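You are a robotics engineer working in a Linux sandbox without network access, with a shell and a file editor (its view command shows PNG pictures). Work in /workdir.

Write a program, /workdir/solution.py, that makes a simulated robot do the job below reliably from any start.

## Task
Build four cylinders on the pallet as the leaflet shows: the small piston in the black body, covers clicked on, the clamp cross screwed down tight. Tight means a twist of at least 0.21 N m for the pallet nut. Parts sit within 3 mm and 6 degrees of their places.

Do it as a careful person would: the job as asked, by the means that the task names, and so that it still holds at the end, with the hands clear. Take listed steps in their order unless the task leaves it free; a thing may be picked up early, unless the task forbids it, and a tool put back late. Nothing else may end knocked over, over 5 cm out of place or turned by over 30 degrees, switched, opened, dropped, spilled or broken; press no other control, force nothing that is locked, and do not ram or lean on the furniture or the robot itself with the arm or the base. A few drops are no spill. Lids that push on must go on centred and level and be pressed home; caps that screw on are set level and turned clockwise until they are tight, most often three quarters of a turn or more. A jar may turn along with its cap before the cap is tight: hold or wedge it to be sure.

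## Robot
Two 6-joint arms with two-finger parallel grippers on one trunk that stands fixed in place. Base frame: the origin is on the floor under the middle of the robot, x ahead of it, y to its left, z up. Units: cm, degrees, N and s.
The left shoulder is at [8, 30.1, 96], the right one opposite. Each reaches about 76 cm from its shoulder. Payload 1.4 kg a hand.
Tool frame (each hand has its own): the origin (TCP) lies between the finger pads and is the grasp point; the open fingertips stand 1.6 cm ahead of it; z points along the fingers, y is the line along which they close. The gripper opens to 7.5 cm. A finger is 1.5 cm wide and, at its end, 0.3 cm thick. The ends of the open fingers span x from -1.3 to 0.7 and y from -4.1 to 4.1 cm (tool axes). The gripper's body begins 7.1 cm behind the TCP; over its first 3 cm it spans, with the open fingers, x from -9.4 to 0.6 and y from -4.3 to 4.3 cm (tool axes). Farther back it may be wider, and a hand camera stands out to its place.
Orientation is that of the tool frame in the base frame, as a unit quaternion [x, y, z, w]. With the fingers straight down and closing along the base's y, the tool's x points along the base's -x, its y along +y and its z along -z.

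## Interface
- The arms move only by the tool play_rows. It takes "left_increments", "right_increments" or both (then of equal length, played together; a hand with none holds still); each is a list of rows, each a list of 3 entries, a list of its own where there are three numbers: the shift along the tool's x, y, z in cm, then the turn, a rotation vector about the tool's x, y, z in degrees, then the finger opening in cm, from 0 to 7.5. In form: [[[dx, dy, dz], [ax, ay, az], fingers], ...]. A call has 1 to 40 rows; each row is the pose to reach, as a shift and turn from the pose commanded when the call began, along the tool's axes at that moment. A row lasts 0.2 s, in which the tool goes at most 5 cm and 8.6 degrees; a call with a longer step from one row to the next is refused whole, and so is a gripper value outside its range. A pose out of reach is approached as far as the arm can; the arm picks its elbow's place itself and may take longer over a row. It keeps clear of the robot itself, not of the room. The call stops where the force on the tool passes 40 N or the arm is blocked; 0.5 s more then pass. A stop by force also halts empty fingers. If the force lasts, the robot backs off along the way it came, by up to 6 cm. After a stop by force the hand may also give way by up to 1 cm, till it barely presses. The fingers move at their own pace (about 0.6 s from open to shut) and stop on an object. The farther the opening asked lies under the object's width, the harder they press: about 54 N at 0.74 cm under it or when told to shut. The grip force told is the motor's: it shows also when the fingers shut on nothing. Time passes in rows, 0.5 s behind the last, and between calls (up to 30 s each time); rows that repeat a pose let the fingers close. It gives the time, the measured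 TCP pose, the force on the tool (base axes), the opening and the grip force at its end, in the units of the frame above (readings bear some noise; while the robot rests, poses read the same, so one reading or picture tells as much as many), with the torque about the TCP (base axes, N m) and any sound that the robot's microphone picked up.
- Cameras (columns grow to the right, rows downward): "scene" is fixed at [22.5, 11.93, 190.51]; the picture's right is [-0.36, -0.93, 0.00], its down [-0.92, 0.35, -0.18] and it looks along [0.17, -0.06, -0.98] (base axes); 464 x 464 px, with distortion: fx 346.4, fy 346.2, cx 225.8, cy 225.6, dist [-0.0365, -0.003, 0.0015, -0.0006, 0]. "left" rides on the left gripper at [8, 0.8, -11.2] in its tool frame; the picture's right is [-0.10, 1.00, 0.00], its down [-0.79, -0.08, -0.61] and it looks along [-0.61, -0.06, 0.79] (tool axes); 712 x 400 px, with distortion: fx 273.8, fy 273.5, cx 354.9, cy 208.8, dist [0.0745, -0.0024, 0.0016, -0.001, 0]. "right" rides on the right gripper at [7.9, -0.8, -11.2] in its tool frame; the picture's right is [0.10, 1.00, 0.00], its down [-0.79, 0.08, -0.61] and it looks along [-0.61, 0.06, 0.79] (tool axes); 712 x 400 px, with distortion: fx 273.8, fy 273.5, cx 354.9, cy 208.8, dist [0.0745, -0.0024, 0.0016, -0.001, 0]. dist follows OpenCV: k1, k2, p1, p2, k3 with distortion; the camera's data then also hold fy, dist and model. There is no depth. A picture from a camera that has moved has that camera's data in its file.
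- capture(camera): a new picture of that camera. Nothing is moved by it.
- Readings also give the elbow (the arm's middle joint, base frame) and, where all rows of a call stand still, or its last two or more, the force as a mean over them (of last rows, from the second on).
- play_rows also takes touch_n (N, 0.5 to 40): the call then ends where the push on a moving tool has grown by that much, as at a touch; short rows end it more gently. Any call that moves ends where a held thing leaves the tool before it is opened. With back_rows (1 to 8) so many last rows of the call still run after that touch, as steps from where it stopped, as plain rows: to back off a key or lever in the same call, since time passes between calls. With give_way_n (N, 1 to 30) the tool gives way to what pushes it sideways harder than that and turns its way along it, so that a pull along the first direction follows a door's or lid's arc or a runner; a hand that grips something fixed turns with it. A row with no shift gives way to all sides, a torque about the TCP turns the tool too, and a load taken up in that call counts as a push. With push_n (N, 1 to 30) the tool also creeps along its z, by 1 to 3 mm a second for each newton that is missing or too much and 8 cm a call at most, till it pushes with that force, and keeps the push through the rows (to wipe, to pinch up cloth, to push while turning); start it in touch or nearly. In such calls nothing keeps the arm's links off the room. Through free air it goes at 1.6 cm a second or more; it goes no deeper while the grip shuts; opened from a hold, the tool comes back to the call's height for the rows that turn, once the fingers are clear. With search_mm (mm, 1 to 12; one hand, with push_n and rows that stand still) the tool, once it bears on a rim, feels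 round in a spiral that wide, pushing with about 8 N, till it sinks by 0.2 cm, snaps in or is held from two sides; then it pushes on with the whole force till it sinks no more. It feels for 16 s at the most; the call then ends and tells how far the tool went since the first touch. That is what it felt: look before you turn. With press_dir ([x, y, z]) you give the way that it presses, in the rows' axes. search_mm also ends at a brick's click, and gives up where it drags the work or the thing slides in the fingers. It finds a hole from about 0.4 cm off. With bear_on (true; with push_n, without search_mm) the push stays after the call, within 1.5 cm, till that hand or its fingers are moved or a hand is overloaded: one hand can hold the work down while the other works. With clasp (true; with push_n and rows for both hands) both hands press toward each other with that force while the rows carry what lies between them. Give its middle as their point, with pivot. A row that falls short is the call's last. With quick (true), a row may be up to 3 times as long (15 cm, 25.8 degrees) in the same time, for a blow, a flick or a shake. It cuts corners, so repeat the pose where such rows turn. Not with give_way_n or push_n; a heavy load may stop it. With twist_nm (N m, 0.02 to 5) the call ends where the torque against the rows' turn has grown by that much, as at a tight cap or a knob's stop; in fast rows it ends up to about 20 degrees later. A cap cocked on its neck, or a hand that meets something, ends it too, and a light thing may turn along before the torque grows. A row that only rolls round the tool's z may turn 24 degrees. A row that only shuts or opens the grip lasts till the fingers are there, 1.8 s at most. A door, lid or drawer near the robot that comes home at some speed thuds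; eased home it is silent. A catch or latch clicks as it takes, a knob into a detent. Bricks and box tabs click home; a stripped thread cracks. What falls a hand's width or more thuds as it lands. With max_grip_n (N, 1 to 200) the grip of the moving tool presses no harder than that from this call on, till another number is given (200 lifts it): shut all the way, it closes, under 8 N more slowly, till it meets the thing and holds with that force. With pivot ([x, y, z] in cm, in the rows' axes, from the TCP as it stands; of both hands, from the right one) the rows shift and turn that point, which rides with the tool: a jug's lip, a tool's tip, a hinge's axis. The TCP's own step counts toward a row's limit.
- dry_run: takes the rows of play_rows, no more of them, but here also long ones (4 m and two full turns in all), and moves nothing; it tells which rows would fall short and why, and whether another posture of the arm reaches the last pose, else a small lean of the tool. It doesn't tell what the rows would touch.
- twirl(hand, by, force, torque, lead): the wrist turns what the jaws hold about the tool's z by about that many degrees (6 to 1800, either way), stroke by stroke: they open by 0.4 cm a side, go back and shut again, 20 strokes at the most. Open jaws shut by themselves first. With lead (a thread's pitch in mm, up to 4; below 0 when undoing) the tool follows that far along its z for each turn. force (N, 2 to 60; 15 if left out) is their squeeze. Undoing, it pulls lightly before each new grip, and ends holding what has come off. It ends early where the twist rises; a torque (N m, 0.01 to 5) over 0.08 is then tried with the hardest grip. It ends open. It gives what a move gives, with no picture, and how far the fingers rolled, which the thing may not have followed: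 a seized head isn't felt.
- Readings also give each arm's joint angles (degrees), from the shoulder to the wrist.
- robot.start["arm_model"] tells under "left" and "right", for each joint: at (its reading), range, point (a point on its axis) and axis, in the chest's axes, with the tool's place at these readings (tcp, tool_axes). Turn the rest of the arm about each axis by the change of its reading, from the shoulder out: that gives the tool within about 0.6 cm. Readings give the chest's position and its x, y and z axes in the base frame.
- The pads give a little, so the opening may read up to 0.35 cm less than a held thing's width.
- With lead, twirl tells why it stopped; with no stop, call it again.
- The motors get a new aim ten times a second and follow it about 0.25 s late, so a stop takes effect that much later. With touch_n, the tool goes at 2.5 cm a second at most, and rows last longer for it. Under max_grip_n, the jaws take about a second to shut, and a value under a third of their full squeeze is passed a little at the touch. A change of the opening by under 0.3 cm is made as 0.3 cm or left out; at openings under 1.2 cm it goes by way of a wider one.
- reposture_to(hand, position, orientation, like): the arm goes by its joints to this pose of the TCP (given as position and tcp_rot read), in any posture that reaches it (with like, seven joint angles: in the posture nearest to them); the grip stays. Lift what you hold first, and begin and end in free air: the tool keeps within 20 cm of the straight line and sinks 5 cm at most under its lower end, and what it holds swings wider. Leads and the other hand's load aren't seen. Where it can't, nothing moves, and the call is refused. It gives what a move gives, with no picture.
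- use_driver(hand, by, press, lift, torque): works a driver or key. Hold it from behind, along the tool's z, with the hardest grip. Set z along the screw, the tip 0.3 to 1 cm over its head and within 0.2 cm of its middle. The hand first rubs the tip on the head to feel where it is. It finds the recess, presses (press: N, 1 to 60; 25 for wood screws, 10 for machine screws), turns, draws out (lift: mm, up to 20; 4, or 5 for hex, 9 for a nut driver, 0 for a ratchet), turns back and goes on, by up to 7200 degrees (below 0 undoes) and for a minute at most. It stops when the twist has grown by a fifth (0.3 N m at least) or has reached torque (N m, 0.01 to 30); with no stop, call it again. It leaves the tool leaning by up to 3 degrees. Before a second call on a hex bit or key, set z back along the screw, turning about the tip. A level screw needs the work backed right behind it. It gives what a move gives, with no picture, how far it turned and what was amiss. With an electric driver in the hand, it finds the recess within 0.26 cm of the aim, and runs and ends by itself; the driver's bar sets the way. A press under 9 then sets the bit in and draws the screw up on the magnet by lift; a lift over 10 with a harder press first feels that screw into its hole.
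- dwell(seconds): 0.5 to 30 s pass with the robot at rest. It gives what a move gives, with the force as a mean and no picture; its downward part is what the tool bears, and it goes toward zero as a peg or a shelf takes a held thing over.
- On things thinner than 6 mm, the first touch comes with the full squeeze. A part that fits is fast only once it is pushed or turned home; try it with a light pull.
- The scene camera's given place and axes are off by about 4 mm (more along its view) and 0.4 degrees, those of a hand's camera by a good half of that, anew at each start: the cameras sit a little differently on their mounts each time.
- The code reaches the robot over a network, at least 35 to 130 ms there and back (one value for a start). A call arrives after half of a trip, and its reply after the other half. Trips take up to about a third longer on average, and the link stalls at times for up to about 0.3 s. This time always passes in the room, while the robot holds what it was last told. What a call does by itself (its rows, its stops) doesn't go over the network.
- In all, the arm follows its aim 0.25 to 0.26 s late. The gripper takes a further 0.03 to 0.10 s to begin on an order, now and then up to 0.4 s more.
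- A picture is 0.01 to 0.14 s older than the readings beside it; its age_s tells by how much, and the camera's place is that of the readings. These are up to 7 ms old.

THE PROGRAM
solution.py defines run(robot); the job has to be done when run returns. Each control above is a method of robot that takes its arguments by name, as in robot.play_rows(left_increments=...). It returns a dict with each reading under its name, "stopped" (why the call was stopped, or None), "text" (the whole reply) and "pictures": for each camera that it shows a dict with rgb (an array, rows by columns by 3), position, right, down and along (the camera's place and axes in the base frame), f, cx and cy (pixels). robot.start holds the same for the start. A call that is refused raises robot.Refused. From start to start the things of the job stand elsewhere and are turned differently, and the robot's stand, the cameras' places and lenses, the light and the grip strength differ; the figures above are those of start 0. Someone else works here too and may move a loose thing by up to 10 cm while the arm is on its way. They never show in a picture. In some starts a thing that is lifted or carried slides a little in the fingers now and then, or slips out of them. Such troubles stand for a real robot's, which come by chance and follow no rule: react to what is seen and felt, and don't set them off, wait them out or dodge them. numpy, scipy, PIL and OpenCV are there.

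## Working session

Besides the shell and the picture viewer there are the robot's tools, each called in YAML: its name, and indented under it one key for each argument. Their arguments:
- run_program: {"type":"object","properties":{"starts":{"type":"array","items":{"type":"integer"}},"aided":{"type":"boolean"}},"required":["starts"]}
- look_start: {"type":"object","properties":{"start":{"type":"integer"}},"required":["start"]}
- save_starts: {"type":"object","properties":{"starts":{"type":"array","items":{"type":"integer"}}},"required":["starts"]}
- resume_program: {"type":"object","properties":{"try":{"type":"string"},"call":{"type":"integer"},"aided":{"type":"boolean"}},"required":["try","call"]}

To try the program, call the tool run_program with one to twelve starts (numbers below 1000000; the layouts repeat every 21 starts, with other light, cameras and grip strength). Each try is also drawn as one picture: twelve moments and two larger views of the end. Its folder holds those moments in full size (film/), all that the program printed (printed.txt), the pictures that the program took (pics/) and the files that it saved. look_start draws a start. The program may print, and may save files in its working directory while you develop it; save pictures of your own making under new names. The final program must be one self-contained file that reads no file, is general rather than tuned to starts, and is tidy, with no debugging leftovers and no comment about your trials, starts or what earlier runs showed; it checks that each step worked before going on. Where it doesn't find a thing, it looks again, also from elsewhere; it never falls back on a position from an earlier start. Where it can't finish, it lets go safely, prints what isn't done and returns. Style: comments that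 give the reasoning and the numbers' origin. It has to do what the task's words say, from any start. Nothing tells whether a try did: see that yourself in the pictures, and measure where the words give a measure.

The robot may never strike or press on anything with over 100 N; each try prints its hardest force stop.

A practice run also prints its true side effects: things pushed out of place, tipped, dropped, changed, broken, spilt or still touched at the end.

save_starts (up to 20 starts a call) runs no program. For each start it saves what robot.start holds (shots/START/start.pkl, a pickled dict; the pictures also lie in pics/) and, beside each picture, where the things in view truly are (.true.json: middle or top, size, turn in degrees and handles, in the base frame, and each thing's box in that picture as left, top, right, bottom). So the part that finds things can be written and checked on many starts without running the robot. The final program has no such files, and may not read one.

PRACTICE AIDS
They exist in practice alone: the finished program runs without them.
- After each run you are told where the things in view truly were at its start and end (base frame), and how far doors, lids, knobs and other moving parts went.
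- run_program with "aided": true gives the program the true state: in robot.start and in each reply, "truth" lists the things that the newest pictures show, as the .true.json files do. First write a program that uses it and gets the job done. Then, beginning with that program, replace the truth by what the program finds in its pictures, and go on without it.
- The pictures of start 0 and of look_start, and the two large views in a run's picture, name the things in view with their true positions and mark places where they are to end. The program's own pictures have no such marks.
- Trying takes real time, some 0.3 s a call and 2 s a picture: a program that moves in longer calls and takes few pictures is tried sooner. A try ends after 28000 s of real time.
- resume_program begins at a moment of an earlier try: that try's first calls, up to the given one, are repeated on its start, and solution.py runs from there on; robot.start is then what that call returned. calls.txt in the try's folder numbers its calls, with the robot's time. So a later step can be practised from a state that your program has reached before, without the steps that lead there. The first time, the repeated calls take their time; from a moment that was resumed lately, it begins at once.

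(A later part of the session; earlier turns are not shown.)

```bash
cd /workdir; cat src/s70_arm.py src/s75_plan.py; cat dev_tail.py
```

```text
# ---------------------------------------------------------------- moving an arm


class Trouble(Exception):
    """A step didn't work out; the text says how."""


class Dropped(Trouble):
    pass


# The joints' stiffness (N m per radian), from pressing the fingertips on the bench.
STIFFNESS = np.array([80.0, 80.0, 80.0, 10.0, 10.0, 10.0])


def between(a, b, share):
    return pose(a[:3, 3] + share * (b - a)[:3, 3], a[:3, :3] @ turn(share * turn_of(inv(a) @ b)))


def rows_needed(a, b, length, angle=8.2):
    return int(max(1, np.ceil(norm((b - a)[:3, 3]) / length), np.ceil(norm(turn_of(inv(a) @ b)) / angle)))


def line(a, b, length, angle=8.2):
    count = rows_needed(a, b, length, angle)
    return [between(a, b, (k + 1) / count) for k in range(count)]


class Arm:
    """One arm.  Poses are true ones unless they are called readings; the aim is the reading last commanded."""

    def __init__(self, robot, world, name):
        self.robot, self.world, self.name, self.side = robot, world, name, 1 if name == "left" else -1
        self.take(robot.start)
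        self.aim, self.opening, self.trim, self.halted = self.reading, 7.5, np.zeros(6), False
        self.snaps = 0
        self.eye = world.add_eye(self.side, inv(self.reading) @ Picture(robot.start["pictures"][name]).read)
        self.errors = self.eye.errors

    def take(self, reply):
        def read(what):
            return np.array(reply[f"{self.name}_{what}"], float)

        self.reading = pose(read("position"), Rotation.from_quat(read("tcp_rot")).as_matrix())
        self.force, self.torque, self.width = read("contact_force"), read("wrist_torque"), float(read("gripper_width"))
        self.text = reply["text"]

    def tool(self):
        return self.errors.true(self.reading)

    def strain(self, poses):
        """For tool poses: the wrist's distance from the shoulder, and how far the joints are from their stops."""
        offsets, front, back = self.errors.parts(joints_for(self.side, self.reading)[0], self.errors.values)
        q, stretch = joints_for(self.side, inv(front) @ poses @ inv(back))
        q = q - offsets
        return stretch, np.minimum(q - [-100, -80, 0, -88, 2, -118], [100, 100, 170, 88, 178, 118] - q).min(-1)

    def reading_for(self, at):
        reading = self.errors.read(at)
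        if reading is None:
            raise Trouble(f"the {self.name} arm doesn't reach {at[:3, 3].round()}")
        return reading

    def play(self, readings, opening=None, **options):
        """Commands one reading per row.  Returns why the arm stopped early, or None."""
        self.opening = self.opening if opening is None else float(np.clip(opening, 0, 7.5))
        # A row may be 5 cm and 8.6 degrees long.
        readings = [at for a, b in zip([self.aim] + readings[:-1], readings) for at in line(a, b, 4.9, 8.5)]
        for first in range(0, len(readings), 40):
            steps = [step_of(inv(self.aim) @ at) for at in readings[first:first + 40]]
            rows = [[step[:3].tolist(), step[3:].tolist(), self.opening] for step in steps]
            try:
                reply = self.robot.play_rows(**{self.name + "_increments": rows}, **options)
            except self.robot.Refused as refusal:
                raise Trouble(f"a move was refused: {refusal}")
            self.take(reply)
            self.aim, self.eye.opening = readings[first + len(rows) - 1], self.width
            self.snaps += bool(re.search("heard.*(snap|click)", self.text))
            # Rows on the way may fall a little short; only the last one has to be reached.
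            short = re.search(r"out of reach[^:]*:[^(]*?(\d+) \(", self.text)
            stopped = reply["stopped"] or ("out of reach" if short and int(short[1]) == len(rows) else None)
            if stopped:
                self.aim, self.trim, self.halted = self.reading, np.zeros(6), True
            if self.eye.load and self.opening == 0 and self.width < self.eye.load.kind.width - 0.6:
                raise Dropped(f"the {self.eye.load.kind.name} left the fingers")
            if stopped:
                return stopped
        return None

    def grip(self, opening, **options):
        self.play([self.aim], opening, **options)

    def trimmed(self, reading):
        return pose(reading[:3, 3] + self.trim[:3], turn(self.trim[3:]) @ reading[:3, :3])

    def go(self, at, length=1.0, learn=1.0, opening=None, **options):
        """A straight, short move.  Friction holds each joint some 0.3 degrees off its command; what that leaves over
        (or the share of it in learn) is added to the next commands."""
        reading = self.reading_for(at)
        stopped = self.play(line(self.aim, self.trimmed(reading), length, 6.0), opening, **options)
        if not stopped:
            self.learn(reading, learn)
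        return stopped

    def learn(self, reading, share):
        left_over = turn_of(reading @ inv(self.reading))
        self.trim[:3] = np.clip(self.trim[:3] + share * (reading - self.reading)[:3, 3], -1.6, 1.6)
        self.trim[3:] = np.clip(self.trim[3:] + 0.7 * share * left_over * (abs(left_over) > 0.3), -2.5, 2.5)

    def settle(self, at, level, height, tries=4, length=0.6):
        """Goes there, and again till the tool is within level of the place and within height of its height."""
        for _ in range(tries):
            miss = (self.tool() - at)[:3, 3]
            if norm(miss[:2]) < level and abs(miss[2]) < height and norm(turn_of(inv(at) @ self.tool())) < 0.8:
                break
            if self.go(at, length):
                raise Trouble(f"the {self.name} hand met something")

    def pushing(self, at, force):
        """The command that makes the soft joints push with this force (N, base axes) while the tool is held at a pose."""
        q = joints_for(self.side, self.reading_for(at))[0]
        slopes = [(tool_for(self.side, q + 0.1 * e) - tool_for(self.side, q))[:3, 3] / 100 / np.radians(0.1) for e in np.eye(6)]
        return self.trimmed(tool_for(self.side, q + np.degrees(np.array(slopes) @ force / STIFFNESS)))

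    def wiggle(self, at):
        """Presses down with 3 N and circles twice with up to 0.8 N, which frees the joints from their friction and lets
        a part find its chamfer.  A command that merely lies lower would push outward nearly as hard as down."""
        sizes = np.r_[np.linspace(0.2, 0.8, 6), [0.8] * 8, 0.5, 0.2]
        return self.play([self.pushing(at, turn(UP * 360 / 7 * k)[:, 0] * size - UP * min(3, 1 + k)) for k, size in enumerate(sizes)])

    def rise(self, by):
        """Straight up.  A stop leaves the robot's own command known to a centimetre only; in free air the tool shows it."""
        self.go(self.within_reach(moved(self.tool(), UP * by)), 0.9, learn=0)
        if self.halted:
            self.aim, self.halted = self.reading, False

    def within_reach(self, at):
        """The pose, drawn toward the shoulder if need be."""
        while self.strain(at)[0] > 51.1:
            at = moved(at, 0.3 * unit((root_of(self.side) - at[:3, 3]) * [1, 1, 0]))
        return at

    def travel(self, goal, room, opening=None):
        """Straight up, across by the joints as low as the things allow, and straight down to the goal."""
        start = self.tool()
        points = hand_points(max(self.width, opening or 0), self.eye.mount)
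        if self.eye.load:
            points = np.r_[points, load_points(self.eye.load.kind, self.eye.hold)]
        # A part may have been moved unseen, so nothing passes lower than the tallest of them (4.6 cm) and 1 cm more.
        lowest = max(max(min(at[2, 3], 88.0), at[2, 3] + TABLE_Z + 5.6 - carry(at, points[:, :3])[:, 2].min()) for at in (start, goal))
        for height in np.arange(lowest, 104, 1.0):
            ends = [self.within_reach(moved(at, UP * max(0, height - at[2, 3]))) for at in (start, goal)]
            q0, q1 = [joints_for(self.side, self.reading_for(at))[0] for at in ends]
            across = np.array([tool_for(self.side, q0 + share * (q1 - q0)) for share in np.linspace(0, 1, 31)])
            true = np.array([self.errors.true(across[0]) @ inv(across[0]), self.errors.true(across[-1]) @ inv(across[-1])])
            path = [between(*true, share) @ at for share, at in zip(np.linspace(0, 1, 31), across)]
            # On the move the tool strays from its command by up to a centimetre.
            if room.clearance(np.array(path), points, 1.2).min() > 1.5:
                break
        else:
            raise Trouble("there is no free way for the hand")
        # The first and the last row are short, to start and end gently.
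        pace = np.cumsum([0] + [max(norm((b - a)[:3, 3]) / (3.6 if self.eye.load else 4.5), norm(turn_of(inv(a) @ b)) / 7.8)
                                for a, b in zip(across[:-1], across[1:])])
        marks = np.r_[0.4, np.linspace(0.4, pace[-1] - 0.4, int(pace[-1] + 0.2) + 1)[1:], pace[-1]] if pace[-1] > 1 else pace[-1:]
        last = self.reading_for(goal)
        up = line(self.aim, across[0], 2.0) if ends[0][2, 3] > start[2, 3] + 0.3 else []
        over = [tool_for(self.side, q0 + share * (q1 - q0)) for share in np.interp(marks, pace, np.linspace(0, 1, 31))]
        down = line(across[-1], last, 1.6) if ends[1][2, 3] > goal[2, 3] + 0.05 else []
        rows = up + over + down
        stopped = self.play(rows + rows[-1:], opening)
        if stopped:
            raise Trouble(f"the {self.name} hand was stopped on its way: {stopped}")
        if self.halted:
            self.aim, self.halted = self.reading, False
        self.trim = np.r_[(self.aim - self.reading)[:3, 3], np.zeros(3)]

    def picture(self):
        return self.robot.capture(camera=self.name)["pictures"][self.name], self.reading

    def look(self, scatter=None):
        """A picture, taken into what is known.  If it doesn't fit, the arm may still have been swinging."""
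        for attempt in range(3):
            if attempt:
                self.play([self.aim] * 4)
            if attempt == 2:
                self.world.unsettle(self.eye)
            view = self.world.open_view(self.eye, *self.picture())
            self.world.learn(view, scatter)
            if not view.astray():
                break
        return view


# ---------------------------------------------------------------- planning the grips
# Straight down, the arms reach only 49 cm, so most grips are tilted.  A part stays upright only if it is put down
# with the tilt that it was taken with.  Where no tilt suits both ends, it is put down in between and taken anew.

TILTS = np.arange(0.0, 61, 5)
YAWS = np.arange(-180.0, 180, 5)
GRIP_AXES = np.array([[orient(yaw, tilt) for yaw in YAWS] for tilt in TILTS])
# One more putting down and taking up costs as much as a grip with no room to spare.
HOP_COST = 6.0
# How much wider than a part the fingers stand when they come down on it, let it go, and swing back round the nut.
TAKE_GAP, LEAVE_GAP, SWING_GAP = 1.8, 1.0, 2.2
# A part comes to rest this far over its seat before it is lined up.
HOVER = 1.9


def tip_pose(place, axes, over=FINGER_CORNER):
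    """The tool's poses, for the given axes, that have the lowest finger corner as high as place and a point over it."""
    out = np.zeros(axes.shape[:-2] + (4, 4))
    out[..., :3, :3], out[..., 3, 3] = axes, 1
    out[..., :2, 3] = place[:2] - (axes @ over)[..., :2]
    out[..., 2, 3] = place[2] - (axes @ FINGER_CORNER)[..., 2]
    return out


def grip_pose(kind, place, axes):
    """The tool's poses that hold a part standing at place."""
    return tip_pose(place + UP * kind.finger_height, axes, PAD)


class Hop:
    """One carrying of a part: the arm, the tool's axes where it takes and where it leaves it, and its pose there."""

    def __init__(self, cost, arm, take, leave, goal, last):
        self.cost, self.arm, self.take, self.leave, self.goal, self.last = cost, arm, take, leave, goal, last


def pose_costs(arm, poses, room, opening, rise, askew=0.0, stretch_liked=48.0):
    """What the poses for all tilts and yaws cost at one place, from which the hand also has to rise; infinite where
    they can't be taken.  The yaw liked best is askew from the arm's own bearing."""
    stretch, spare = arm.strain(poses)
    above = arm.strain(poses + pose(UP * rise) - np.eye(4))[0]
    can = (stretch < 50.7) & (above < 51.2) & (spare > 5)
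    gap = np.zeros(can.shape)
    gap[can] = room.clearance(poses[can], hand_points(opening, arm.eye.mount))
    out = poses[0, :, :3, 3].mean(0) - root_of(arm.side)
    off = wrap(YAWS - np.degrees(np.arctan2(out[1], out[0])) - askew)
    cost = (((TILTS[:, None] - 22) / 25) ** 2 + (off / 70) ** 2 + (np.maximum(stretch - stretch_liked, 0) / 2) ** 2
            + (np.maximum(1.5 - gap, 0) / 0.5) ** 2 + (np.maximum(15 - spare, 0) / 10) ** 2)
    return np.where(can & (gap > 0.3), cost, np.inf)


def join(take, leave):
    """For each turn of the part (in steps of YAWS from 0): the cost of the best pair of grips, its tilt and first yaw."""
    count = len(YAWS)
    later = (np.arange(count)[:, None] + np.arange(count)) % count
    both = (take[:, None, :] + leave[:, later]).transpose(1, 0, 2).reshape(count, -1)
    return both.min(1), *np.unravel_index(both.argmin(1), take.shape)


class Planner:
    def __init__(self, world, arms):
        self.world, self.arms = world, arms

    def room(self, without=(), axis=None):
        """The room between the standing things.  What stands on the given axis belongs between the fingers."""
        columns = np.concatenate([columns_of(t) for t in self.world.standing() if t not in without])
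        return Room(columns if axis is None else columns[norm(columns[:, :2] - axis[:2], axis=1) > 0.4])

    def spots(self, thing, room):
        """A few free places on the bench near the arms, each with the turns (as in join) at which the thing fits."""
        world, kind = self.world, thing.kind
        # What the thing covers now is bench too.
        covered = [norm(world.cells - c[:2], axis=-1) < c[3] + 2.0 for c in columns_of(thing)]
        bare = cv2.morphologyEx((world.bare | np.any(covered, 0)).astype(np.uint8), cv2.MORPH_CLOSE, np.ones((3, 3)))
        inside = cv2.distanceTransform(np.pad(bare, 1), cv2.DIST_L2, 5)[1:-1, 1:-1]
        places = world.cells[inside > (6.5 if kind is PALLET else kind.radius + 1.5)]
        points = load_points(kind, np.eye(4)) + [0, 0, 0.05, 0]
        yaws = yaw_of(thing.at) + YAWS + 180 if kind.period else np.zeros(1)
        # The nearer the middle between the arms, the more grips there are; the pallet mostly needs room to turn.
        liked = np.array([44.0, 30.0] if kind is PALLET else [38.0, np.clip(thing.at[1, 3], -8, 8)])
        places = places[np.argsort(norm(places - liked, axis=1))]
        found = []
        while len(places) and len(found) < 6:
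            poses = np.array([upright(*places[0], TABLE_Z, yaw) for yaw in yaws])
            cells = np.rint(np.array([carry(at, points[:, :3])[:, :2] for at in poses]) - world.cells[0, 0]).astype(int)
            cells = cells.clip(0, np.array(bare.shape) - 1)
            fits = (room.clearance(poses, points) > (1.0 if kind.period else 2.2)) & bare[cells[..., 0], cells[..., 1]].all(1)
            if fits.any():
                found.append((poses[0, :3, 3], np.broadcast_to(fits, YAWS.shape)))
            places = places[norm(places - places[0], axis=1) > (5.0 if fits.any() else 1.5)]
        return found

    def plan(self, thing, goal, rise, relay, askew):
        """The first hop of the cheapest way to bring the thing to its goal pose, or None."""
        kind, count = thing.kind, len(YAWS)
        turns = np.arange(count) * 360.0 / count
        needed = yaw_of(goal) - yaw_of(thing.at)
        right_turn = abs(wrap(turns - needed, kind.period)) <= 180 / count if kind.period else np.ones(count, bool)
        here, there = self.room(axis=thing.at[:3, 3]), self.room([thing], goal[:3, 3])

        def costs(place, room, gap, rise):
            poses = grip_pose(kind, place, GRIP_AXES)
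            return {arm: pose_costs(arm, poses, room, kind.width + gap, rise, askew) for arm in self.arms}

        def first_hop(leave, rest, place, last):
            hops = []
            for arm in self.arms:
                cost, tilt, yaw = join(takes[arm], leave[arm])
                k = (cost + rest).argmin()
                turned = turns[k] + (wrap(needed - turns[k], kind.period) if last and kind.period else 0)
                hops.append(Hop((cost + rest)[k], arm, GRIP_AXES[tilt[k], yaw[k]], turn(UP * turned) @ GRIP_AXES[tilt[k], yaw[k]],
                                upright(*place, yaw_of(thing.at) + turned), last))
            return hops

        takes, leaves = costs(thing.at[:3, 3], here, TAKE_GAP, 4.5), costs(goal[:3, 3], there, LEAVE_GAP, rise)
        hops = first_hop(leaves, np.where(right_turn, 0, np.inf), goal[:3, 3], True)
        if relay and min(hop.cost for hop in hops) > HOP_COST + 2:
            room = self.room([thing])
            spots = self.spots(thing, room)
            grips = [costs(place, room, TAKE_GAP, 4.5) for place, _ in spots]
            later = (np.arange(count)[:, None] + np.arange(count)) % count

            def onward(a, b, rest):
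                """The cost from each turn at a, by one hop to b, where rest is the cost from each turn on."""
                return (np.min([join(a[arm], b[arm])[0] for arm in self.arms], 0) + rest[later]).min(1)

            rests = [np.where(fits, HOP_COST + onward(a, leaves, np.where(right_turn, 0, np.inf)), np.inf) for a, (_, fits) in zip(grips, spots)]
            for _ in range(2 if kind.period else 1):
                rests = [np.where(fits, np.min([rest] + [HOP_COST + onward(a, b, r) for b, r in zip(grips, rests)], 0), np.inf)
                         for a, (_, fits), rest in zip(grips, spots, rests)]
            for (place, _), grip, rest in zip(spots, grips, rests):
                hops += first_hop(grip, rest, place, False)
        best = min(hops, key=lambda hop: hop.cost)
        return best if np.isfinite(best.cost) else None

    def press_posture(self, place, opening, liked):
        """The arm and the tool's axes for pressing down at a place.  The soft wrist gives way and the robot stops unless
        it stands nearly over the fingertips, as it does at a tilt of 12 degrees."""
        poses = tip_pose(place, GRIP_AXES)
        costs = np.array([pose_costs(arm, poses, self.room(axis=place), opening, HOVER) + (arm is not liked) for arm in self.arms])
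        costs += ((TILTS[:, None] - 12) / 8) ** 2
        if not np.isfinite(costs.min()):
            raise Trouble("there is no room to press")
        which, tilt, yaw = np.unravel_index(costs.argmin(), costs.shape)
        return self.arms[which], GRIP_AXES[tilt, yaw]

    def strokes(self, place):
        """The arm, the tilt and the last and first yaw of the strokes that turn the nut: up to 120 degrees long, and well
        short of the arm's full stretch, where a small turn of the hand makes the elbow swing."""
        options = []
        for arm in self.arms:
            costs = pose_costs(arm, grip_pose(NUT, place, GRIP_AXES), self.room(axis=place), NUT.width + SWING_GAP, 3.0, 0, 46.5)
            for count in (25, 21, 17, 13, 9, 5):
                worst = np.lib.stride_tricks.sliding_window_view(costs, count, axis=1).max(-1)
                row, column = np.unravel_index(worst.argmin(), worst.shape)
                options.append((worst.min() + 50 / count, arm, TILTS[row], YAWS[column], YAWS[column + count - 1]))
        cost, *best = min(options, key=lambda option: option[0])
        if not np.isfinite(cost):
            raise Trouble("there is no room to turn the nut")
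        return best




# ================================================================ development harness (not part of the final program)
import pickle as _pickle, time as _time, traceback as _tb, os as _os, sys as _sys
np.set_printoptions(suppress=True, linewidth=200, precision=2)
cv2.setNumThreads(1)
class _Rec:
    def __init__(s, robot):
        s.r, s.start, s.Refused, s.n, s.t = robot, robot.start, robot.Refused, 0, 0.0
        s.f = open('rec.pkl', 'wb'); s.put('start', {}, robot.start)
    def put(s, name, kw, rep):
        out = dict(rep)
        out['pictures'] = {c: {**p, 'rgb': cv2.imencode('.png', p['rgb'], [cv2.IMWRITE_PNG_COMPRESSION, 1])[1]} for c, p in rep.get('pictures', {}).items()}
        _pickle.dump((name, kw, out), s.f); s.f.flush()
    def __getattr__(s, name):
        def call(**kw):
            s.n += 1
            try: rep = getattr(s.r, name)(**kw)
            except s.Refused as e:
                s.put(name, kw, {'refused': str(e)}); raise
            s.t = rep.get('t', s.t); s.put(name, kw, rep); return rep
        return call
_R = [None]; _LOG = [None]
def note(*a):
    print('[%d %.0f]' % (_R[0].n, _R[0].t), *a, file=_LOG[0] or _sys.stdout, flush=True)
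_play = Arm.play
def _p(self, readings, opening=None, **o):
    try: r = _play(self, readings, opening, **o); return r
    finally:
        extra = [l for l in self.text.split('\n') if not l.startswith(('left_', 'right_', 't:', 'chest', 'left joints', 'right joints'))]
        note('   ', self.name[0], len(readings), 'rows', (self.tool()[:3, 3]), 'lag', (self.aim - self.reading)[:3, 3], 'F', self.force, 'T', self.torque, 'w', self.width, o or '', extra or '')
Arm.play = _p
_learn = World.learn
def _l(self, view, scatter=None):
    before = view.camera() @ inv(view.eye.mount); _learn(self, view, scatter); after = view.camera() @ inv(view.eye.mount)
    note('    look', 'shift', (after - before)[:3, 3], turn_of(after @ inv(before)), ' '.join('%s%s:%.2f/%d' % ('*' if t is view.eye.load else '', t.kind.name.replace(' ', '')[:6], view.shares[t], view.counts[t]) for t in view.shares if t and view.counts[t] >= 3))
    im = (255 * (view.picture.raw / 255.) ** 0.75).astype(np.uint8)
    im = cv2.resize(im, None, fx=2, fy=2, interpolation=cv2.INTER_CUBIC)
    for f in (getattr(view, 'fit', None), getattr(view, 'load_fit', None)):
      if f is not None and f.edges is not None:
        e = f.edges; st = np.array(f.poses)[e.owner]; X = np.einsum('kij,kj->ki', st[:, :3, :3], e.own) + st[:, :3, 3]
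        for uv, ok in zip(view.picture.project(X), f.found):
            cv2.circle(im, tuple(np.rint(((uv + 0.5) * 2 - 0.5) * 8).astype(int).tolist()), 6, (0, 255, 0) if ok else (255, 0, 255), -1, cv2.LINE_AA, 3)
    _os.makedirs('look', exist_ok=True); cv2.imwrite('look/%04d.jpg' % _R[0].n, im[::-1, ::-1, ::-1], [cv2.IMWRITE_JPEG_QUALITY, 85])
World.learn = _l
_KN = {k.name: k for k in KINDS}
def _dump(job):
    w = job.world
    _os.makedirs('state', exist_ok=True)
    _pickle.dump(dict(things=[{**vars(t), 'kind': t.kind.name} for t in w.things], doubt=w.doubt, bare=w.bare, parked=[a in job.parked for a in job.arms],
        arms=[dict(aim=a.aim, opening=a.opening, mount=a.eye.mount, given=a.eye.given_mount, gain=a.eye.gain, values=a.errors.values, posture=a.errors.posture) for a in job.arms]),
        open('state/%d.pkl' % _R[0].n, 'wb'))
def _restore(robot, path):
    S = _pickle.load(open(path, 'rb')); start = robot.start
    robot.start = {**robot.dwell(seconds=0.5), 'pictures': {c: robot.capture(camera=c)['pictures'][c] for c in ('left', 'right')}}
    job = Job(robot); w = job.world; w.doubt, w.bare = S['doubt'], S['bare']
    for d in S['things']:
        t = Thing(_KN[d['kind']], d['at'], d['slot']); vars(t).update({**d, 'kind': t.kind}); w.things.append(t)
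    for a, d, p in zip(job.arms, S['arms'], S['parked']):
        a.aim, a.opening, a.eye.mount, a.eye.given_mount, a.eye.gain, a.errors.values, a.errors.posture = [d[k] for k in 'aim opening mount given gain values posture'.split()]
        a.eye.opening = a.width
        if p: job.parked.add(a)
    return job
_bring = Job.bring
def _b(self, seat):
    for t in self.world.all_of(seat.kind):
        if t.placed and norm((t.at - seat.at(0))[:2, 3]) < 1.5 and getattr(self, 'resumed', 0): seat.thing = t; return
    self.resumed = 0; _dump(self); return _bring(self, seat)
Job.bring = _b
if 'RESUME' in globals():
    def run(robot):
        job = _restore(robot, RESUME); job.resumed = 1
        (globals().get('after') or Job.finish)(job)
_run = run
def run(robot):
    _R[0] = robot if getattr(type(robot), 'replay', 0) is True else _Rec(robot)
    _LOG[0] = open('log.txt', 'w'); t0 = _time.time()
    try: _run(_R[0])
    except Exception: note(_tb.format_exc()); print("\n".join(l[:150] for l in _tb.format_exc().split("\n") if "^^" not in l)[-500:])
    print('real %.0f cpu %.0f' % (_time.time() - t0, _time.process_time()))
```

```bash
cd /workdir; cat tmp/key.sh tmp/lg.sh tmp/cnt.py; cat dev.py | head -80; cat tmp/ds.py; cat tmp/ed.py; python tmp/cnt.py 014_start{1,2,6,7,8,9,10,11,12,13,14,15}
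```

```text
#!/bin/bash
# key.sh RUN from to pattern
awk -v a=$2 -v b=$3 '{n=substr($1,2)+0} n>=a && n<=b' /workdir/runs/$1/log.txt | grep -E "${4:-HOP|TROUBLE|FAILURE|RECOVER|PRESS|wiggle|down to|taken|stands|DROP|pressed|STROKE|strokes|NOT SEEN|hangs}" | sed -E 's/ +/ /g; s/\[ /[/g; s/ \]/]/g; s/([^0-9])0\.([0-9])/\1.\2/g; s/9999+[0-9]//; s/0000+[0-9]//' | cut -c1-${5:-110}
#!/bin/bash
awk -v a=$2 -v b=$3 '{n=substr($1,2)+0} n>=a && n<=b' /workdir/runs/$1/log.txt | sed -E 's/ +/ /g; s/\[ /[/g; s/ \]/]/g; s/([^0-9])0\.([0-9])/\1.\2/g' | cut -c1-${4:-150}
import sys,re,collections
for run in sys.argv[1:]:
    out=[]; cur=None
    for l in open('/workdir/runs/%s/log.txt'%run):
        m=re.search(r'HOP ([a-z ]+) \[.*tilt (\d+).*(True|False)',l)
        if m: cur=[m[1].replace(' ','')[:5]+('' if m[3]=='True' else '~'),m[2],0,0,'']; out.append(cur); prev=''; continue
        if cur is None: continue
        if '] m4' in l: cur[2]+=1; prev='m4'
        if 'down to' in l and prev=='m4': cur[3]+=1; prev=''
        if 'DROPPED' in l: cur[4]+='D'
        m=re.search(r'surprise ([\d.]+)',l)
        if m and float(m[1])>16: cur[4]+='s'
        if 'wiggle' in l: cur[4]+='w'
    print(run[4:],' '.join('%s%s:%d/%d%s'%tuple(c) for c in out))
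import json,glob,pickle,cv2
import numpy as np
from scipy.spatial.transform import Rotation as Rot
def load(i): return pickle.load(open(f'/workdir/shots/{i}/start.pkl','rb'))
def truth(i): return json.load(open(f'/workdir/shots/{i}/pics/000_scene.true.json'))['things']
def KD(p): return np.array([[p['f'],0,p['cx']],[0,p['fy'],p['cy']],[0,0,1.]]),np.array(p['dist'],float)
def camR(p): return np.array([p['right'],p['down'],p['along']],float).T
def proj(p,X):
    K,D=KD(p); Xc=(np.atleast_2d(X)-np.array(p['position']))@camR(p)
    return cv2.projectPoints(Xc.astype(float),np.zeros(3),np.zeros(3),K,D)[0][:,0]
def ray(p,uv):
    K,D=KD(p); n=cv2.undistortPoints(np.array(uv,float).reshape(-1,1,2),K,D)[:,0]
    return np.c_[n,np.ones(len(n))]@camR(p).T
def onz(p,uv,z):
    d=ray(p,uv); o=np.array(p['position']); return o+d*((z-o[2])/d[:,2])[:,None]
def topview(p,z=74,x0=15,x1=100,y0=-60,y1=75,s=6):
    xs=np.arange(x1,x0,-1/s); ys=np.arange(y1,y0,-1/s)
    X,Y=np.meshgrid(xs,ys,indexing='ij')
    uv=proj(p,np.c_[X.ravel(),Y.ravel(),np.full(X.size,z)]).reshape(*X.shape,2).astype(np.float32)
    return cv2.remap(p['rgb'],uv[...,0],uv[...,1],cv2.INTER_CUBIC)
def pics(run):
    L=pickle.load(open(glob.glob(f'/workdir/runs/{run:03d}_*')[0]+'/log.pkl','rb'))
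    return {e[1]:e[3] for e in L if e[0]=='pic'},L
def montage(ims,cols=2,name='/workdir/tmp/a.png',labels=None,flip=True,scale=1):
    ims=[np.ascontiguousarray(i[::-1,::-1] if flip else i) for i in ims]
    if scale!=1: ims=[cv2.resize(i,None,fx=scale,fy=scale,interpolation=cv2.INTER_CUBIC) for i in ims]
    H=max(i.shape[0] for i in ims); W=max(i.shape[1] for i in ims)
    ims=[np.pad(i,((0,H-i.shape[0]),(0,W-i.shape[1]),(0,0))) for i in ims]
    if labels:
        for i,l in zip(ims,labels): cv2.putText(i,str(l),(4,16),0,0.55,(255,255,0),1,cv2.LINE_AA)
    while len(ims)%cols: ims.append(np.zeros_like(ims[0]))
    cv2.imwrite(name,np.vstack([np.hstack(ims[i:i+cols]) for i in range(0,len(ims),cols)])[:,:,::-1])
def circ(c,r,n=48):
    a=np.linspace(0,2*np.pi,n,endpoint=False); return np.array(c)+np.c_[r*np.cos(a),r*np.sin(a),0*a]
def overlay(p,T):
    im=p['rgb'].copy()
    for t in T:
        c=t['centre']; 
        if ((np.array(c)-p['position'])@p['along'])<3: continue
        if t['name'] in('cylinder pallet','clamp cross'):
            a=np.radians(t['yaw']);R=np.array([[np.cos(a),-np.sin(a)],[np.sin(a),np.cos(a)]])
            X=np.c_[np.array([[1,1],[1,-1],[-1,-1],[-1,1]])*np.array(t['size'][:2])/2@R.T+c[:2],np.full(4,74.)]
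            cv2.polylines(im,[(proj(p,X)*16).astype(np.int32)],True,(0,255,0),1,cv2.LINE_AA,4)
        else:
            for z in t['foot_top_z']:
                uv=proj(p,circ([c[0],c[1],z],t['size'][0]/2))
                if abs(uv).max()<2000: cv2.polylines(im,[(uv*16).astype(np.int32)],True,(0,255,0),1,cv2.LINE_AA,4)
    return im
def src(ns=None,upto=99):
    ns={} if ns is None else ns
    for f in sorted(glob.glob('/workdir/src/s*.py')):
        if int(f.split('/')[-1][1:3])<=upto: exec(compile(open(f).read(),f,'exec'),ns)
    return ns
def drawfit(fit,im=None,s=1,pic=None):
    e=fit.edges; pic=pic or e.picture
    im=(255*(pic.raw/255.)**0.75).astype(np.uint8) if im is None else im
    if s!=1 and im.shape[0]==pic.raw.shape[0]: im=cv2.resize(im,None,fx=s,fy=s,interpolation=cv2.INTER_CUBIC)
    if e is None: return im
    st=np.array(fit.poses)[e.owner]; X=np.einsum('kij,kj->ki',st[:,:3,:3],e.own)+st[:,:3,3]
    for uv,f,c in zip(pic.project(X),fit.found,e.change):
        col=((0,255,0) if c else (0,255,255)) if f else ((255,0,255) if c else (255,255,255))
        cv2.circle(im,tuple(np.rint(((uv+0.5)*s-0.5)*8).astype(int)),int(max(4,2.5*s)),col,-1,cv2.LINE_AA,3)
    return im
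def pics2(run,start):
    L=pickle.load(open(f'/workdir/runs/{run:03d}_start{start}/log.pkl','rb'))
    return {e[1]:e[3] for e in L if e[0]=='pic'},L
class Replay:
    replay=True
    class Refused(Exception): pass
    class End(BaseException): pass
    def __init__(s,folder,upto=10**9):
        s.f=open(folder+'/rec.pkl','rb'); s.n=0; s.t=0; s.upto=upto; s.start=s.next()[2]
    def next(s):
        try: name,kw,rep=pickle.load(s.f)
        except EOFError: raise s.End()
        for p in rep.get('pictures',{}).values(): p['rgb']=cv2.imdecode(p['rgb'],1)
        return name,kw,rep
    def __getattr__(s,name):
        def call(**kw):
            s.n+=1
import sys,pickle,copy; sys.path.insert(0,'/workdir')
import dev,numpy as np
np.set_printoptions(suppress=True,precision=2,linewidth=200)
S=dev.src(); globals().update(S)
KN={k.name:k for k in KINDS}
TN={'pallet':'cylinder pallet','red body':'cylinder body','black body':'cylinder body','silver body':'cylinder body','large piston':'large piston','small piston':'small piston','spring':'return spring','cover':'cylinder cover','clamp cross':'clamp cross','nut':'pallet nut'}
HT={'pallet':8.1,'red body':3.2,'black body':3.2,'silver body':3.2,'large piston':4.6,'small piston':4.6,'spring':1.6,'cover':1.4,'clamp cross':2.2,'nut':2.6}
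def looks(run): return pickle.load(open('/workdir/tmp/ds/%s/looks.pkl'%run,'rb'))
def world(s):
    w=World(); w.doubt=s['doubt'].copy()
    for d in s['things']:
        t=Thing(KN[d['kind']],d['at'],d['slot']); vars(t).update({**d,'kind':t.kind}); w.things.append(t)
    for side,e in zip((1,-1),s['eyes']):
        eye=w.add_eye(side,e['given_mount'])
        for k in 'mount gain opening hold taken'.split(): setattr(eye,k,e[k])
        eye.load=None if e['load'] is None else w.things[e['load']]; eye.errors.values=e['values'].copy(); eye.errors.posture=e['posture']
    return w
def truth_of(T,kind,near):
    c=[t for t in T if t['name']==TN[kind]]
    if not c: return None
    t=min(c,key=lambda t:norm(np.array(t['centre'])-near))
    return t if norm(np.array(t['centre'])-near)<3 else None
def pic(rec): return list(rec[2]['pictures'].values())[0]
def sub(f,a,b,n=1):
    f='/workdir/src/'+f if f[0]=='s' else '/workdir/'+f
    s=open(f).read(); assert a in s,(f,a); open(f,'w').write(s.replace(a,b,n))
def span(f,a,b,new):
    f='/workdir/src/'+f if f[0]=='s' else '/workdir/'+f
    s=open(f).read(); i=s.index(a); j=s.index(b,i) if b else len(s); open(f,'w').write(s[:i]+new+s[j:])
start1 palle~20:1/1 palle30:1/1 redbo45:1/1 black45:1/1w silve30:1/1w redbo50:1/1w large40:2/1 small35:1/1 large30:1/1w large25:1/1 sprin35:1/1 sprin35:1/1w sprin30:1/1 sprin25:1/1 cover35:1/1 cover40:1/1 cover30:1/1 cover25:3/1 clamp35:1/1 nut35:1/1w
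start2 palle45:1/1 redbo45:1/1w black40:1/1 silve25:1/1 redbo35:1/1 large35:1/1 small30:2/1 large25:1/1 large20:1/1 sprin35:1/1 sprin30:1/1 sprin25:1/1 sprin45:1/1 cover35:2/1 cover30:2/1 cover25:1/1 cover35:1/1 clamp25:2/1 nut30:1/1
start6 palle~40:1/1 palle20:2/1 redbo20:1/1 black50:3/1 silve25:1/1 redbo30:1/1 large25:1/1 small30:1/1 large20:1/1 large30:1/1 sprin25:1/1 sprin30:1/1 sprin20:1/1 sprin30:1/1 cover25:1/1 cover30:1/1 cover20:1/1 cover45:2/1 clamp40:2/1 nut50:2/1w
start7 palle20:0/0
start8 palle20:1/1ww black20:1/1 redbo20:1/1w redbo30:1/1 silve20:1/1w small25:1/1 large40:1/1 large25:2/1 large35:1/1 sprin25:1/1 sprin20:3/1 sprin20:1/1 sprin35:2/1 cover25:1/1ww cover20:1/1 cover25:1/1 cover20:1/1 clamp35:1/1w nut35:1/1
start9 palle35:1/1 redbo50:1/1 black40:1/1 silve30:1/1w
start10 palle50:1/1s redbo45:2/1
start11 palle25:2/1w redbo35:1/1 black20:2/1w silve20:0/0 silve20:1/1s redbo30:1/1 large30:1/1 small20:1/1 large20:1/1 large25:1/1 sprin30:2/1 sprin20:1/1 sprin20:2/1 sprin45:1/1 cover30:1/1 cover20:1/1 cover20:1/1 cover30:1/1 clamp20:1/1w nut20:1/1
start12 palle25:2/1 black25:1/1 redbo20:3/1 redbo35:1/1w silve20:1/1 small30:1/1 large35:1/1 large35:1/1 large40:0/0 large40:1/1 sprin30:1/1 sprin25:1/1 sprin20:1/1 sprin25:1/1w cover30:1/1 cover25:1/1 cover20:1/1 cover25:1/1 clamp30:1/1 nut30:1/1
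start13 palle20:0/0D
start14 palle20:0/0 palle20:0/0 palle20:0/0 palle20:0/0 palle20:0/0 palle20:0/0 palle20:0/0 palle20:0/0 palle20:0/0 palle20:0/0 palle20:0/0 palle20:0/0 palle20:0/0 palle20:0/0 palle20:0/0 palle20:0/0
start15 palle25:0/0D palle20:2/1 black35:2/1 redbo35:1/1 redbo20:1/1 silve20:1/1 small30:1/1 large30:1/1 large25:1/1 large45:1/1 sprin30:1/1 sprin25:1/1 sprin25:1/1 sprin20:1/1 cover30:2/1 cover25:1/1w cover20:1/1w cover25:1/1
```

```bash
cd /workdir; tmp/key.sh 014_start7 0 200 "" 220 | head -60
```

```text
[26 28] HOP pallet [56.59 42.18] left cost .6 tilt 20 yaws -25 12 [51.68 6.86 75.] True
[192 189] TROUBLE no pallet is to be seen
```

```bash
cd /workdir; tmp/lg.sh 014_start7 0 60 260; sed -n 80,140p dev.py
```

```text
[1 2] l 8 rows [48.6 10.31 92.12] lag [-0. -.17 -.12] F [-.9 .4 -.7] T [0. -.01 -.05] w 7.5 
[3 4] l 4 rows [39.1 5.49 94.54] lag [-.79 -.73 .46] F [-2.6 4. -1.7] T [-.06 -.01 -.05] w 7.5 ['left hand out of reach, approached as far as the arm can: row 3 (row 3: the arm would meet the other arm; short by .9 cm and 1.0 degrees)']
[5 4] l 4 rows [38.95 5.54 94.58] lag [-11.54 .68 .42] F [-3.2 2.6 -1.7] T [-.01 -.03 -.02] w 7.5 ['left hand out of reach, approached as far as the arm can: row 1 (row 1: the arm would meet the other arm; short by 3.5 cm and 6.0 degrees)']
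[7 6] l 6 rows [48.2 20.49 94.42] lag [-15.79 3.9 .58] F [-5.8 .7 -1.5] T [-.01 -.01 .03] w 7.5 ['left hand out of reach, approached as far as the arm can: row 5 (row 5: joint 4 at its end (1 is at the shoulder); short by 1.0 cm and 1.0 degrees)']
[9 8] l 7 rows [51.53 26.77 93.88] lag [-14.93 15.59 1.12] F [-6.2 .1 -1.6] T [.04 -.02 -.02] w 7.5 ['left hand out of reach, approached as far as the arm can: row 3 (row 3: joint 4 at its end (1 is at the shoulder); short by 2.2 cm and 5.0 degrees)']
[11 9] l 5 rows [53.41 16.24 95.01] lag [-2.47 16.12 -.01] F [1.4 -.4 -.1] T [.04 -.03 .01] w 7.5 ['left hand out of reach, approached as far as the arm can: row 3 (row 3: joint 4 at its end (1 is at the shoulder); short by 2.3 cm and 4.0 degrees)']
[13 10] l 5 rows [44.08 34.53 95.26] lag [-10.89 8.15 1.74] F [2.7 .8 .8] T [-.02 -.02 .02] w 7.5 
[13 10] mount [.3 .03 .01 -.01 -.01 -.14] .9642857142857143
[13 10] look shift [.2 -.01 -.15] [.62 -.77 -.27] basepl:.96/179
[13 10] new [('clamp cross', array([58.99, -12.3])), ('nut', array([41.59, -16.32])), ('large piston', array([39.12, -6.56])), ('large piston', array([59.54, 18.88])), ('small piston', array([36.07, -22.63])), ('spring', array([29.54, -17.63]))]
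[13 10] look shift [.11 -.09 -.1] [-.08 .11 -.01] basepl:.98/203 clampc:.96/139 nut:1.00/15 largep:.87/45 largep:.89/38 smallp:.96/30 spring:.77/10
[13 10] new [('cover', array([60.22, 25.41])), ('cover', array([50.72, 21.77])), ('black body', array([34.61, 1.86])), ('large piston', array([49.36, -17.66])), ('spring', array([34.52, -29.38]))]
[13 10] look shift [.07 .03 0.] [.06 -.07 -.17] basepl:.97/202 clampc:.97/138 nut:.94/15 largep:.90/45 largep:.89/38 smallp:1.00/30 spring:.94/10 cover:.56/32 cover:.83/29 blackb:.99/59 largep:.93/19 spring:1.00/8
[13 10] new [('silver body', array([65.05, -5.76])), ('spring', array([38.89, 10.07]))]
[13 10] look shift [-.03 -.08 .11] [-.39 -.04 -.01] basepl:.96/180 clampc:.95/19 nut:1.00/28 largep:.83/35 largep:.86/41 cover:.40/41 cover:1.00/49 blackb:.98/51 largep:.86/31 silver:.33/9 spring:1.00/11
[13 10] new [('cover', array([60.26, 25.45]))]
[13 10] look shift [-.07 .03 -.02] [-.06 .07 -.11] basepl:.98/199 clampc:.98/111 largep:.85/43 cover:.94/47 silver:.32/23 cover:1.00/43
[13 10] new [('pallet', array([56.59, 42.18]))]
[13 10] look shift [-.06 -.13 -.04] [-.01 .12 -.14] basepl:.95/158 clampc:.97/122 nut:.99/31 largep:.89/35 largep:.87/49 largep:.79/32 cover:.94/34
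[13 10] new [('spring', array([52.02, -25.14]))]
[14 18] r 8 rows [48.71 -10.1 92.12] lag [-.11 -.04 -.12] F [.8 .9 .2] T [-.05 .02 -.01] w 7.5 
[16 19] r 4 rows [38.37 -4.76 94.77] lag [-.06 0. .23] F [4.7 4.6 1.4] T [-.02 .05 0.] w 7.5 
[18 21] r 4 rows [27.5 -6.38 94.74] lag [-.09 .16 .26] F [2.2 1.2 -.1] T [-.02 .01 .04] w 7.5 
[20 23] r 6 rows [32.42 -24.39 94.97] lag [-.01 0. .03] F [-2.1 -.8 -.7] T [0. -.04 -.02] w 7.5 
[22 25] r 7 rows [36.4 -42.41 95.] lag [.2 .05 0.] F [-1.7 .1 -.1] T [0. -.01 .03] w 7.5 
[24 27] r 5 rows [51.01 -32.23 95.07] lag [-.07 -.13 -.07] F [-3.5 .8 -1.1] T [-.02 -.07 .02] w 7.5 
[26 28] r 5 rows [33.3 -42.7 96.88] lag [-.11 .02 .12] F [4.5 -.8 1.5] T [.03 .04 .04] w 7.5 
[26 28] mount [-.16 -.18 -.27 .2 .21 .09] .9732142857142857
[26 28] look shift [-.08 -1.24 -.9] [-2.18 5.91 -3.59] basepl:.99/178 clampc:.99/210 largep:.76/55 largep:.87/32 blackb:.98/57 spring:.87/10 cover:1.00/4
[26 28] new [('cover', array([30.09, 22.53])), ('red body', array([43.04, 23.06])), ('red body', array([31.81, 28.81]))]
[26 28] look shift [-.08 -.34 -.16] [-.33 -.12 -.16] basepl:.97/159 clampc:1.00/122 nut:.92/36 largep:.82/54 largep:.86/23 blackb:.99/57 largep:.90/42 spring:1.00/11 spring:.87/10 cover:.81/31 redbod:.99/16 redbod:.99/36
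[26 28] new [('silver body', array([40.72, 34.37]))]
[26 28] look shift [.33 -.01 .01] [-.13 -.53 -.3] basepl:1.00/48 nut:1.00/6 largep:.81/41 smallp:.97/34 spring:.90/12 blackb:.99/35 spring:.85/11 spring:.94/9 cover:.88/32 redbod:1.00/37
[26 28] new []
[26 28] look shift [.01 .34 .05] [.24 -.17 -.16] basepl:.94/49 nut:1.00/33 largep:.86/34 smallp:.51/26 spring:.90/12 blackb:.93/46 largep:.89/38 spring:.89/12 spring:.98/8 spring:.94/10
[26 28] new []
[26 28] look shift [.12 .27 -.11] [.3 .02 .09] clampc:1.00/96 nut:.81/11 largep:.84/37 spring:.91/7 spring:.70/10
[26 28] new []
[26 28] look shift [-.1 -.02 -.02] [.05 .09 -.01] basepl:1.00/48 clampc:.99/158 largep:.82/44 spring:.72/14
[26 28] new []
[26 28] counts [('cover', 3)]
[26 28] HOP pallet [56.59 42.18] left cost .6 tilt 20 yaws -25 12 [51.68 6.86 75.] True
[27 34] l 8 rows [49.75 23.16 94.07] lag [6.74 19. -9.03] F [-2.8 .4 -1.7] T [.02 -.01 0.] w 3.38 ['left hand out of reach, approached as far as the arm can: row 5 (row 5: joint 4 at its end (1 is at the shoulder); short by 2.0 cm and 5.0 degrees)']
[28 34] look shift [-.01 -.03 -0.] [-.02 -.06 -.03] basepl:.99/219 clampc:.94/49 largep:.84/32 largep:.91/46 cover:.96/48 blackb:.98/45 spring:.93/11 cover:.98/45 pallet:1.00/97 redbod:.36/27
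[28 34] looked for ['cover', 'red body'] new []
[28 34] gap 13.463257 miss [-6.78 -19.04 16.31]
[29 38] l 22 rows [55.31 37.07 80.18] lag [8.03 24.08 -11.] F [-1.3 -.3 1.7] T [.03 0. 0.] w 3.38 ['left hand out of reach, approached as far as the arm can: row 18 (row 18: joint 4 at its end (1 is at the shoulder); short by .6 cm and .0 degrees)']
[30 46] l 33 rows [47.72 21.18 88.06] lag [10.41 22.54 -12.05] F [3.7 -1. .2] T [-.03 .01 -.06] w 3.38 
[31 46] l 1 rows [47.72 21.2 88.04] lag [10.41 22.52 -12.03] F [.9 -.6 -.6] T [-.02 .04 -.04] w 3.38 
[32 47] l 1 rows [47.63 21.18 88.16] lag [10.5 22.53 -12.15] F [2.3 -1.3 .5] T [-.02 .01 -.01] w 3.38 
[33 48] l 1 rows [47.63 21.18 88.14] lag [10.5 22.53 -12.13] F [1.2 -.3 -.1] T [-.03 0. 0.] w 3.38 
[34 48] look shift [-.08 .03 -.03] [-.04 .06 .09] basepl:.98/168 clampc:.91/22 nut:.70/33 largep:.85/36 largep:.85/47 spring:.97/5 cover:1.00/60 blackb:.98/57 largep:.78/31 spring:1.00/14 cover:.94/46 pallet:1.00/86 redbod:.38/46
[34 48] looked for ['cover', 'red body'] new []
[34 48] gap 13.463257 miss [-8.98 -20.95 10.35]
[35 49] l 1 rows [47.69 21.13 88.22] lag [10.48 22.62 -12.22] F [-1.6 .3 .8] T [.04 .01 .01] w 3.38 
[36 50] l 1 rows [47.69 21.13 88.22] lag [10.48 22.62 -12.22] F [-.8 .4 -.9] T [.02 .02 .01] w 3.38 
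[37 51] l 1 rows [47.69 21.12 88.22] lag [10.48 22.63 -12.22] F [-.2 .5 -.5] T [-.01 0. -.03] w 3.38 
[38 52] l 1 rows [47.69 21.12 88.22] lag [10.48 22.63 -12.22] F [-.5 .7 .6] T [-.02 -.01 -.01] w 3.38 
[39 53] l 1 rows [47.78 21.17 88.3] lag [10.39 22.58 -12.3] F [0. -1.1 .5] T [0. -.02 .02] w .0 
[40 54] l 1 rows [47.77 21.18 88.22] lag [10.4 22.57 -12.22] F [.5 .6 -.2] T [.03 0. -.01] w 3.4 
[41 55] l 9 rows [41.37 10.85 96.06] lag [7.68 29.28 -7.27] F [.2 -1.1 -.2] T [.01 -.02 -.01] w 7.5 ['left hand out of reach, approached as far as the arm can: row 4 (row 4: joint 4 at its end (1 is at the shoulder); short by 3.4 cm and 3.0 degrees)']
[42 55] look shift [.02 -.11 0.] [-.01 -.11 -.17] basepl:.97/187 clampc:.98/127 largep:.87/40 largep:.83/40 smallp:.82/29 spring:1.00/8 cover:.89/46 blackb:.98/55 largep:.86/33 spring:.93/13 cover:.86/35
[42 55] looked for ['pallet', 'cover', 'red body'] new []
[43 57] l 11 rows [34.88 8.46 98.66] lag [7.7 37.17 -9.88] F [4.6 -2.1 1.] T [.04 -.01 .02] w 7.5 ['left hand out of reach, approached as far as the arm can: row 2 (row 2: joint 4 at its end (1 is at the shoulder); short by 1.1 cm and 2.0 degrees)']
[44 57] look shift [.03 .04 -.04] [.13 -.04 .01] basepl:.98/187 clampc:.94/33 nut:.96/28 largep:.90/40 largep:.83/35 smallp:.93/27 cover:.92/23 blackb:.96/50 largep:.96/31 spring:.86/11
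[44 57] looked for ['pallet', 'cover', 'red body'] new []
[45 58] l 11 rows [31.56 8.64 100.2] lag [10.38 25.29 -11.46] F [1.1 -.6 .1] T [.01 0. -.03] w 7.5 ['left hand out of reach, approached as far as the arm can: row 2 (row 2: joint 4 at its end (1 is at the shoulder); short by 3.8 cm and 8.0 degrees)']
[46 58] look shift [.02 -.01 .03] [-.06 -.09 .05] basepl:.97/182 nut:.89/27 largep:.88/39 smallp:.99/27 spring:.90/9 cover:1.00/6 blackb:.98/50 largep:.84/31 spring:.85/12
[46 58] looked for ['pallet', 'cover', 'red body'] new []
[47 59] l 13 rows [30.53 8.76 100.52] lag [25.33 31.19 -11.82] F [3.4 -2. 1.8] T [-.04 0. .05] w 7.5 ['left hand out of reach, approached as far as the arm can: row 1 (row 1: joint 4 at its end (1 is at the shoulder); short by 2.4 cm and 6.0 degrees)']
[48 59] look shift [.04 .01 .01] [-0. -.08 .05] basepl:.95/172 nut:.82/27 largep:.94/36 smallp:.98/27 spring:.94/9 blackb:.97/50 largep:.97/9 spring:.99/12
[48 59] looked for ['pallet', 'cover', 'red body'] new []
[49 60] l 17 rows [29.66 9.32 100.87] lag [-4.05 38.11 -12.01] F [1.2 -.2 -.1] T [.02 .02 .02] w 7.5 ['left hand out of reach, approached as far as the arm can: row 1 (row 1: joint 4 at its end (1 is at the shoulder); short by 3.1 cm and 6.0 degrees)']
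[50 60] look shift [-.01 .01 0.] [.02 -.05 0.] basepl:.96/165 nut:.93/28 largep:.84/26 smallp:.99/27 spring:.93/8 blackb:.98/49 spring:.92/11
[50 60] looked for ['pallet', 'cover', 'red body'] new []
[51 62] l 15 rows [28.7 9.49 101.16] lag [12.57 38.58 -12.37] F [.3 -.4 .1] T [-.02 .01 -.01] w 7.5 ['left hand out of reach, approached as far as the arm can: row 1 (row 1: joint 4 at its end (1 is at the shoulder); short by 2.0 cm and 6.0 degrees)']
[52 62] look shift [0. .01 0.] [-0. -.04 .04] basepl:.95/154 nut:.93/27 largep:1.00/6 smallp:.98/27 spring:.89/8 blackb:.98/49 spring:.95/11
[52 62] looked for ['pallet', 'cover', 'red body'] new []
[53 63] l 15 rows [27.6 10.04 101.44] lag [27.79 37.71 -12.68] F [-.4 .4 -.2] T [0. 0. 0.] w 7.5 ['left hand out of reach, approached as far as the arm can: row 1 (row 1: joint 4 at its end (1 is at the shoulder); short by 2.4 cm and 5.0 degrees)']
[54 63] look shift [-.02 -.01 0.] [-.01 -.01 -.01] basepl:.95/139 nut:1.00/10 largep:.98/6 spring:1.00/7 blackb:.98/47 spring:.82/11
[54 63] looked for ['pallet', 'cover', 'red body'] new []
[55 64] l 13 rows [27.39 10.28 101.48] lag [4.74 21.63 -12.65] F [1.6 -.1 0.] T [.01 .03 -.02] w 7.5 ['left hand out of reach, approached as far as the arm can: row 1 (row 1: joint 4 at its end (1 is at the shoulder); short by 3.9 cm and 8.0 degrees)']
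[56 64] look shift [-.02 -.02 .01] [-.01 -.03 -.05] basepl:.96/131 nut:1.00/8 largep:.98/7 spring:1.00/7 blackb:.99/47 spring:.99/11
[56 64] looked for ['pallet', 'cover', 'red body'] new []
[57 65] l 13 rows [26.35 10.44 101.99] lag [13.88 20.87 -13.24] F [3. -1.9 2.4] T [-.01 -.01 -.02] w 7.5 ['left hand out of reach, approached as far as the arm can: row 1 (row 1: joint 4 at its end (1 is at the shoulder); short by 1.3 cm and 4.0 degrees)']
[58 65] look shift [-.01 .04 -.02] [.05 .03 .07] basepl:.94/115 largep:.90/34 spring:.98/8 blackb:.99/46 spring:.86/11
[58 65] looked for ['pallet', 'cover', 'red body'] new []
[59 66] l 13 rows [26.11 10.6 102.09] lag [30.81 20.81 -13.38] F [1.4 -.2 -.2] T [.02 -.03 0.] w 7.5 ['left hand out of reach, approached as far as the arm can: row 1 (row 1: joint 4 at its end (1 is at the shoulder); short by 2.5 cm and 7.0 degrees)']
[60 66] look shift [.01 -0. .01] [-0. -.02 -0.] basepl:.94/113 largep:.82/35 spring:.98/8 blackb:.98/43 spring:.89/11
[60 66] looked for ['pallet', 'cover', 'red body'] new []
            s.n+=1
            if s.n>s.upto: raise s.End()
            n,k,rep=s.next()
            if n!=name: print('replay diverges at',s.n,name,n); raise s.End()
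            if 'refused' in rep: raise s.Refused(rep['refused'])
            s.t=rep.get('t',s.t); return rep
        return call
def records(folder):
    r=Replay(folder); out=[('start',{},r.start)]
    try:
        while 1: out.append(r.next())
    except r.End: return out
def looks(folder,ns,cols=2,crop=None,scale=.5,name='/workdir/tmp/a.png'):
    ims=[cv2.imread('%s/look/%04d.jpg'%(folder,n))[:,:,::-1] for n in ns]
    if crop: ims=[i[crop[0]:crop[1],crop[2]:crop[3]] for i in ims]
    montage([cv2.resize(i,None,fx=scale,fy=scale,interpolation=cv2.INTER_AREA if scale<1 else cv2.INTER_CUBIC) for i in ims],cols,name,ns,flip=False)
def scatter(panels,cols,xl,yl,size=220,name='/workdir/tmp/a.png'):
    ims=[]
    for title,X,Y,C in panels:
        im=np.full((size,size,3),255,np.uint8); f=lambda x,y:(int((x-xl[0])/(xl[1]-xl[0])*(size-1)),int((yl[1]-y)/(yl[1]-yl[0])*(size-1)))
        for y in np.arange(np.ceil(yl[0]*2)/2,yl[1],.5): cv2.line(im,f(xl[0],y),f(xl[1],y),(200,200,200) if y else (0,0,0))
        cv2.line(im,f(0,yl[0]),f(0,yl[1]),(0,0,0)); cv2.rectangle(im,(0,0),(size-1,size-1),(0,0,0))
        for x,y,c in zip(X,Y,C): cv2.circle(im,f(x,y),1,[(220,0,0),(0,150,0),(0,0,255)][c],-1)
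        cv2.putText(im,title,(4,14),0,.45,(0,0,0)); ims.append(im)
    montage(ims,cols,name,flip=False)
```

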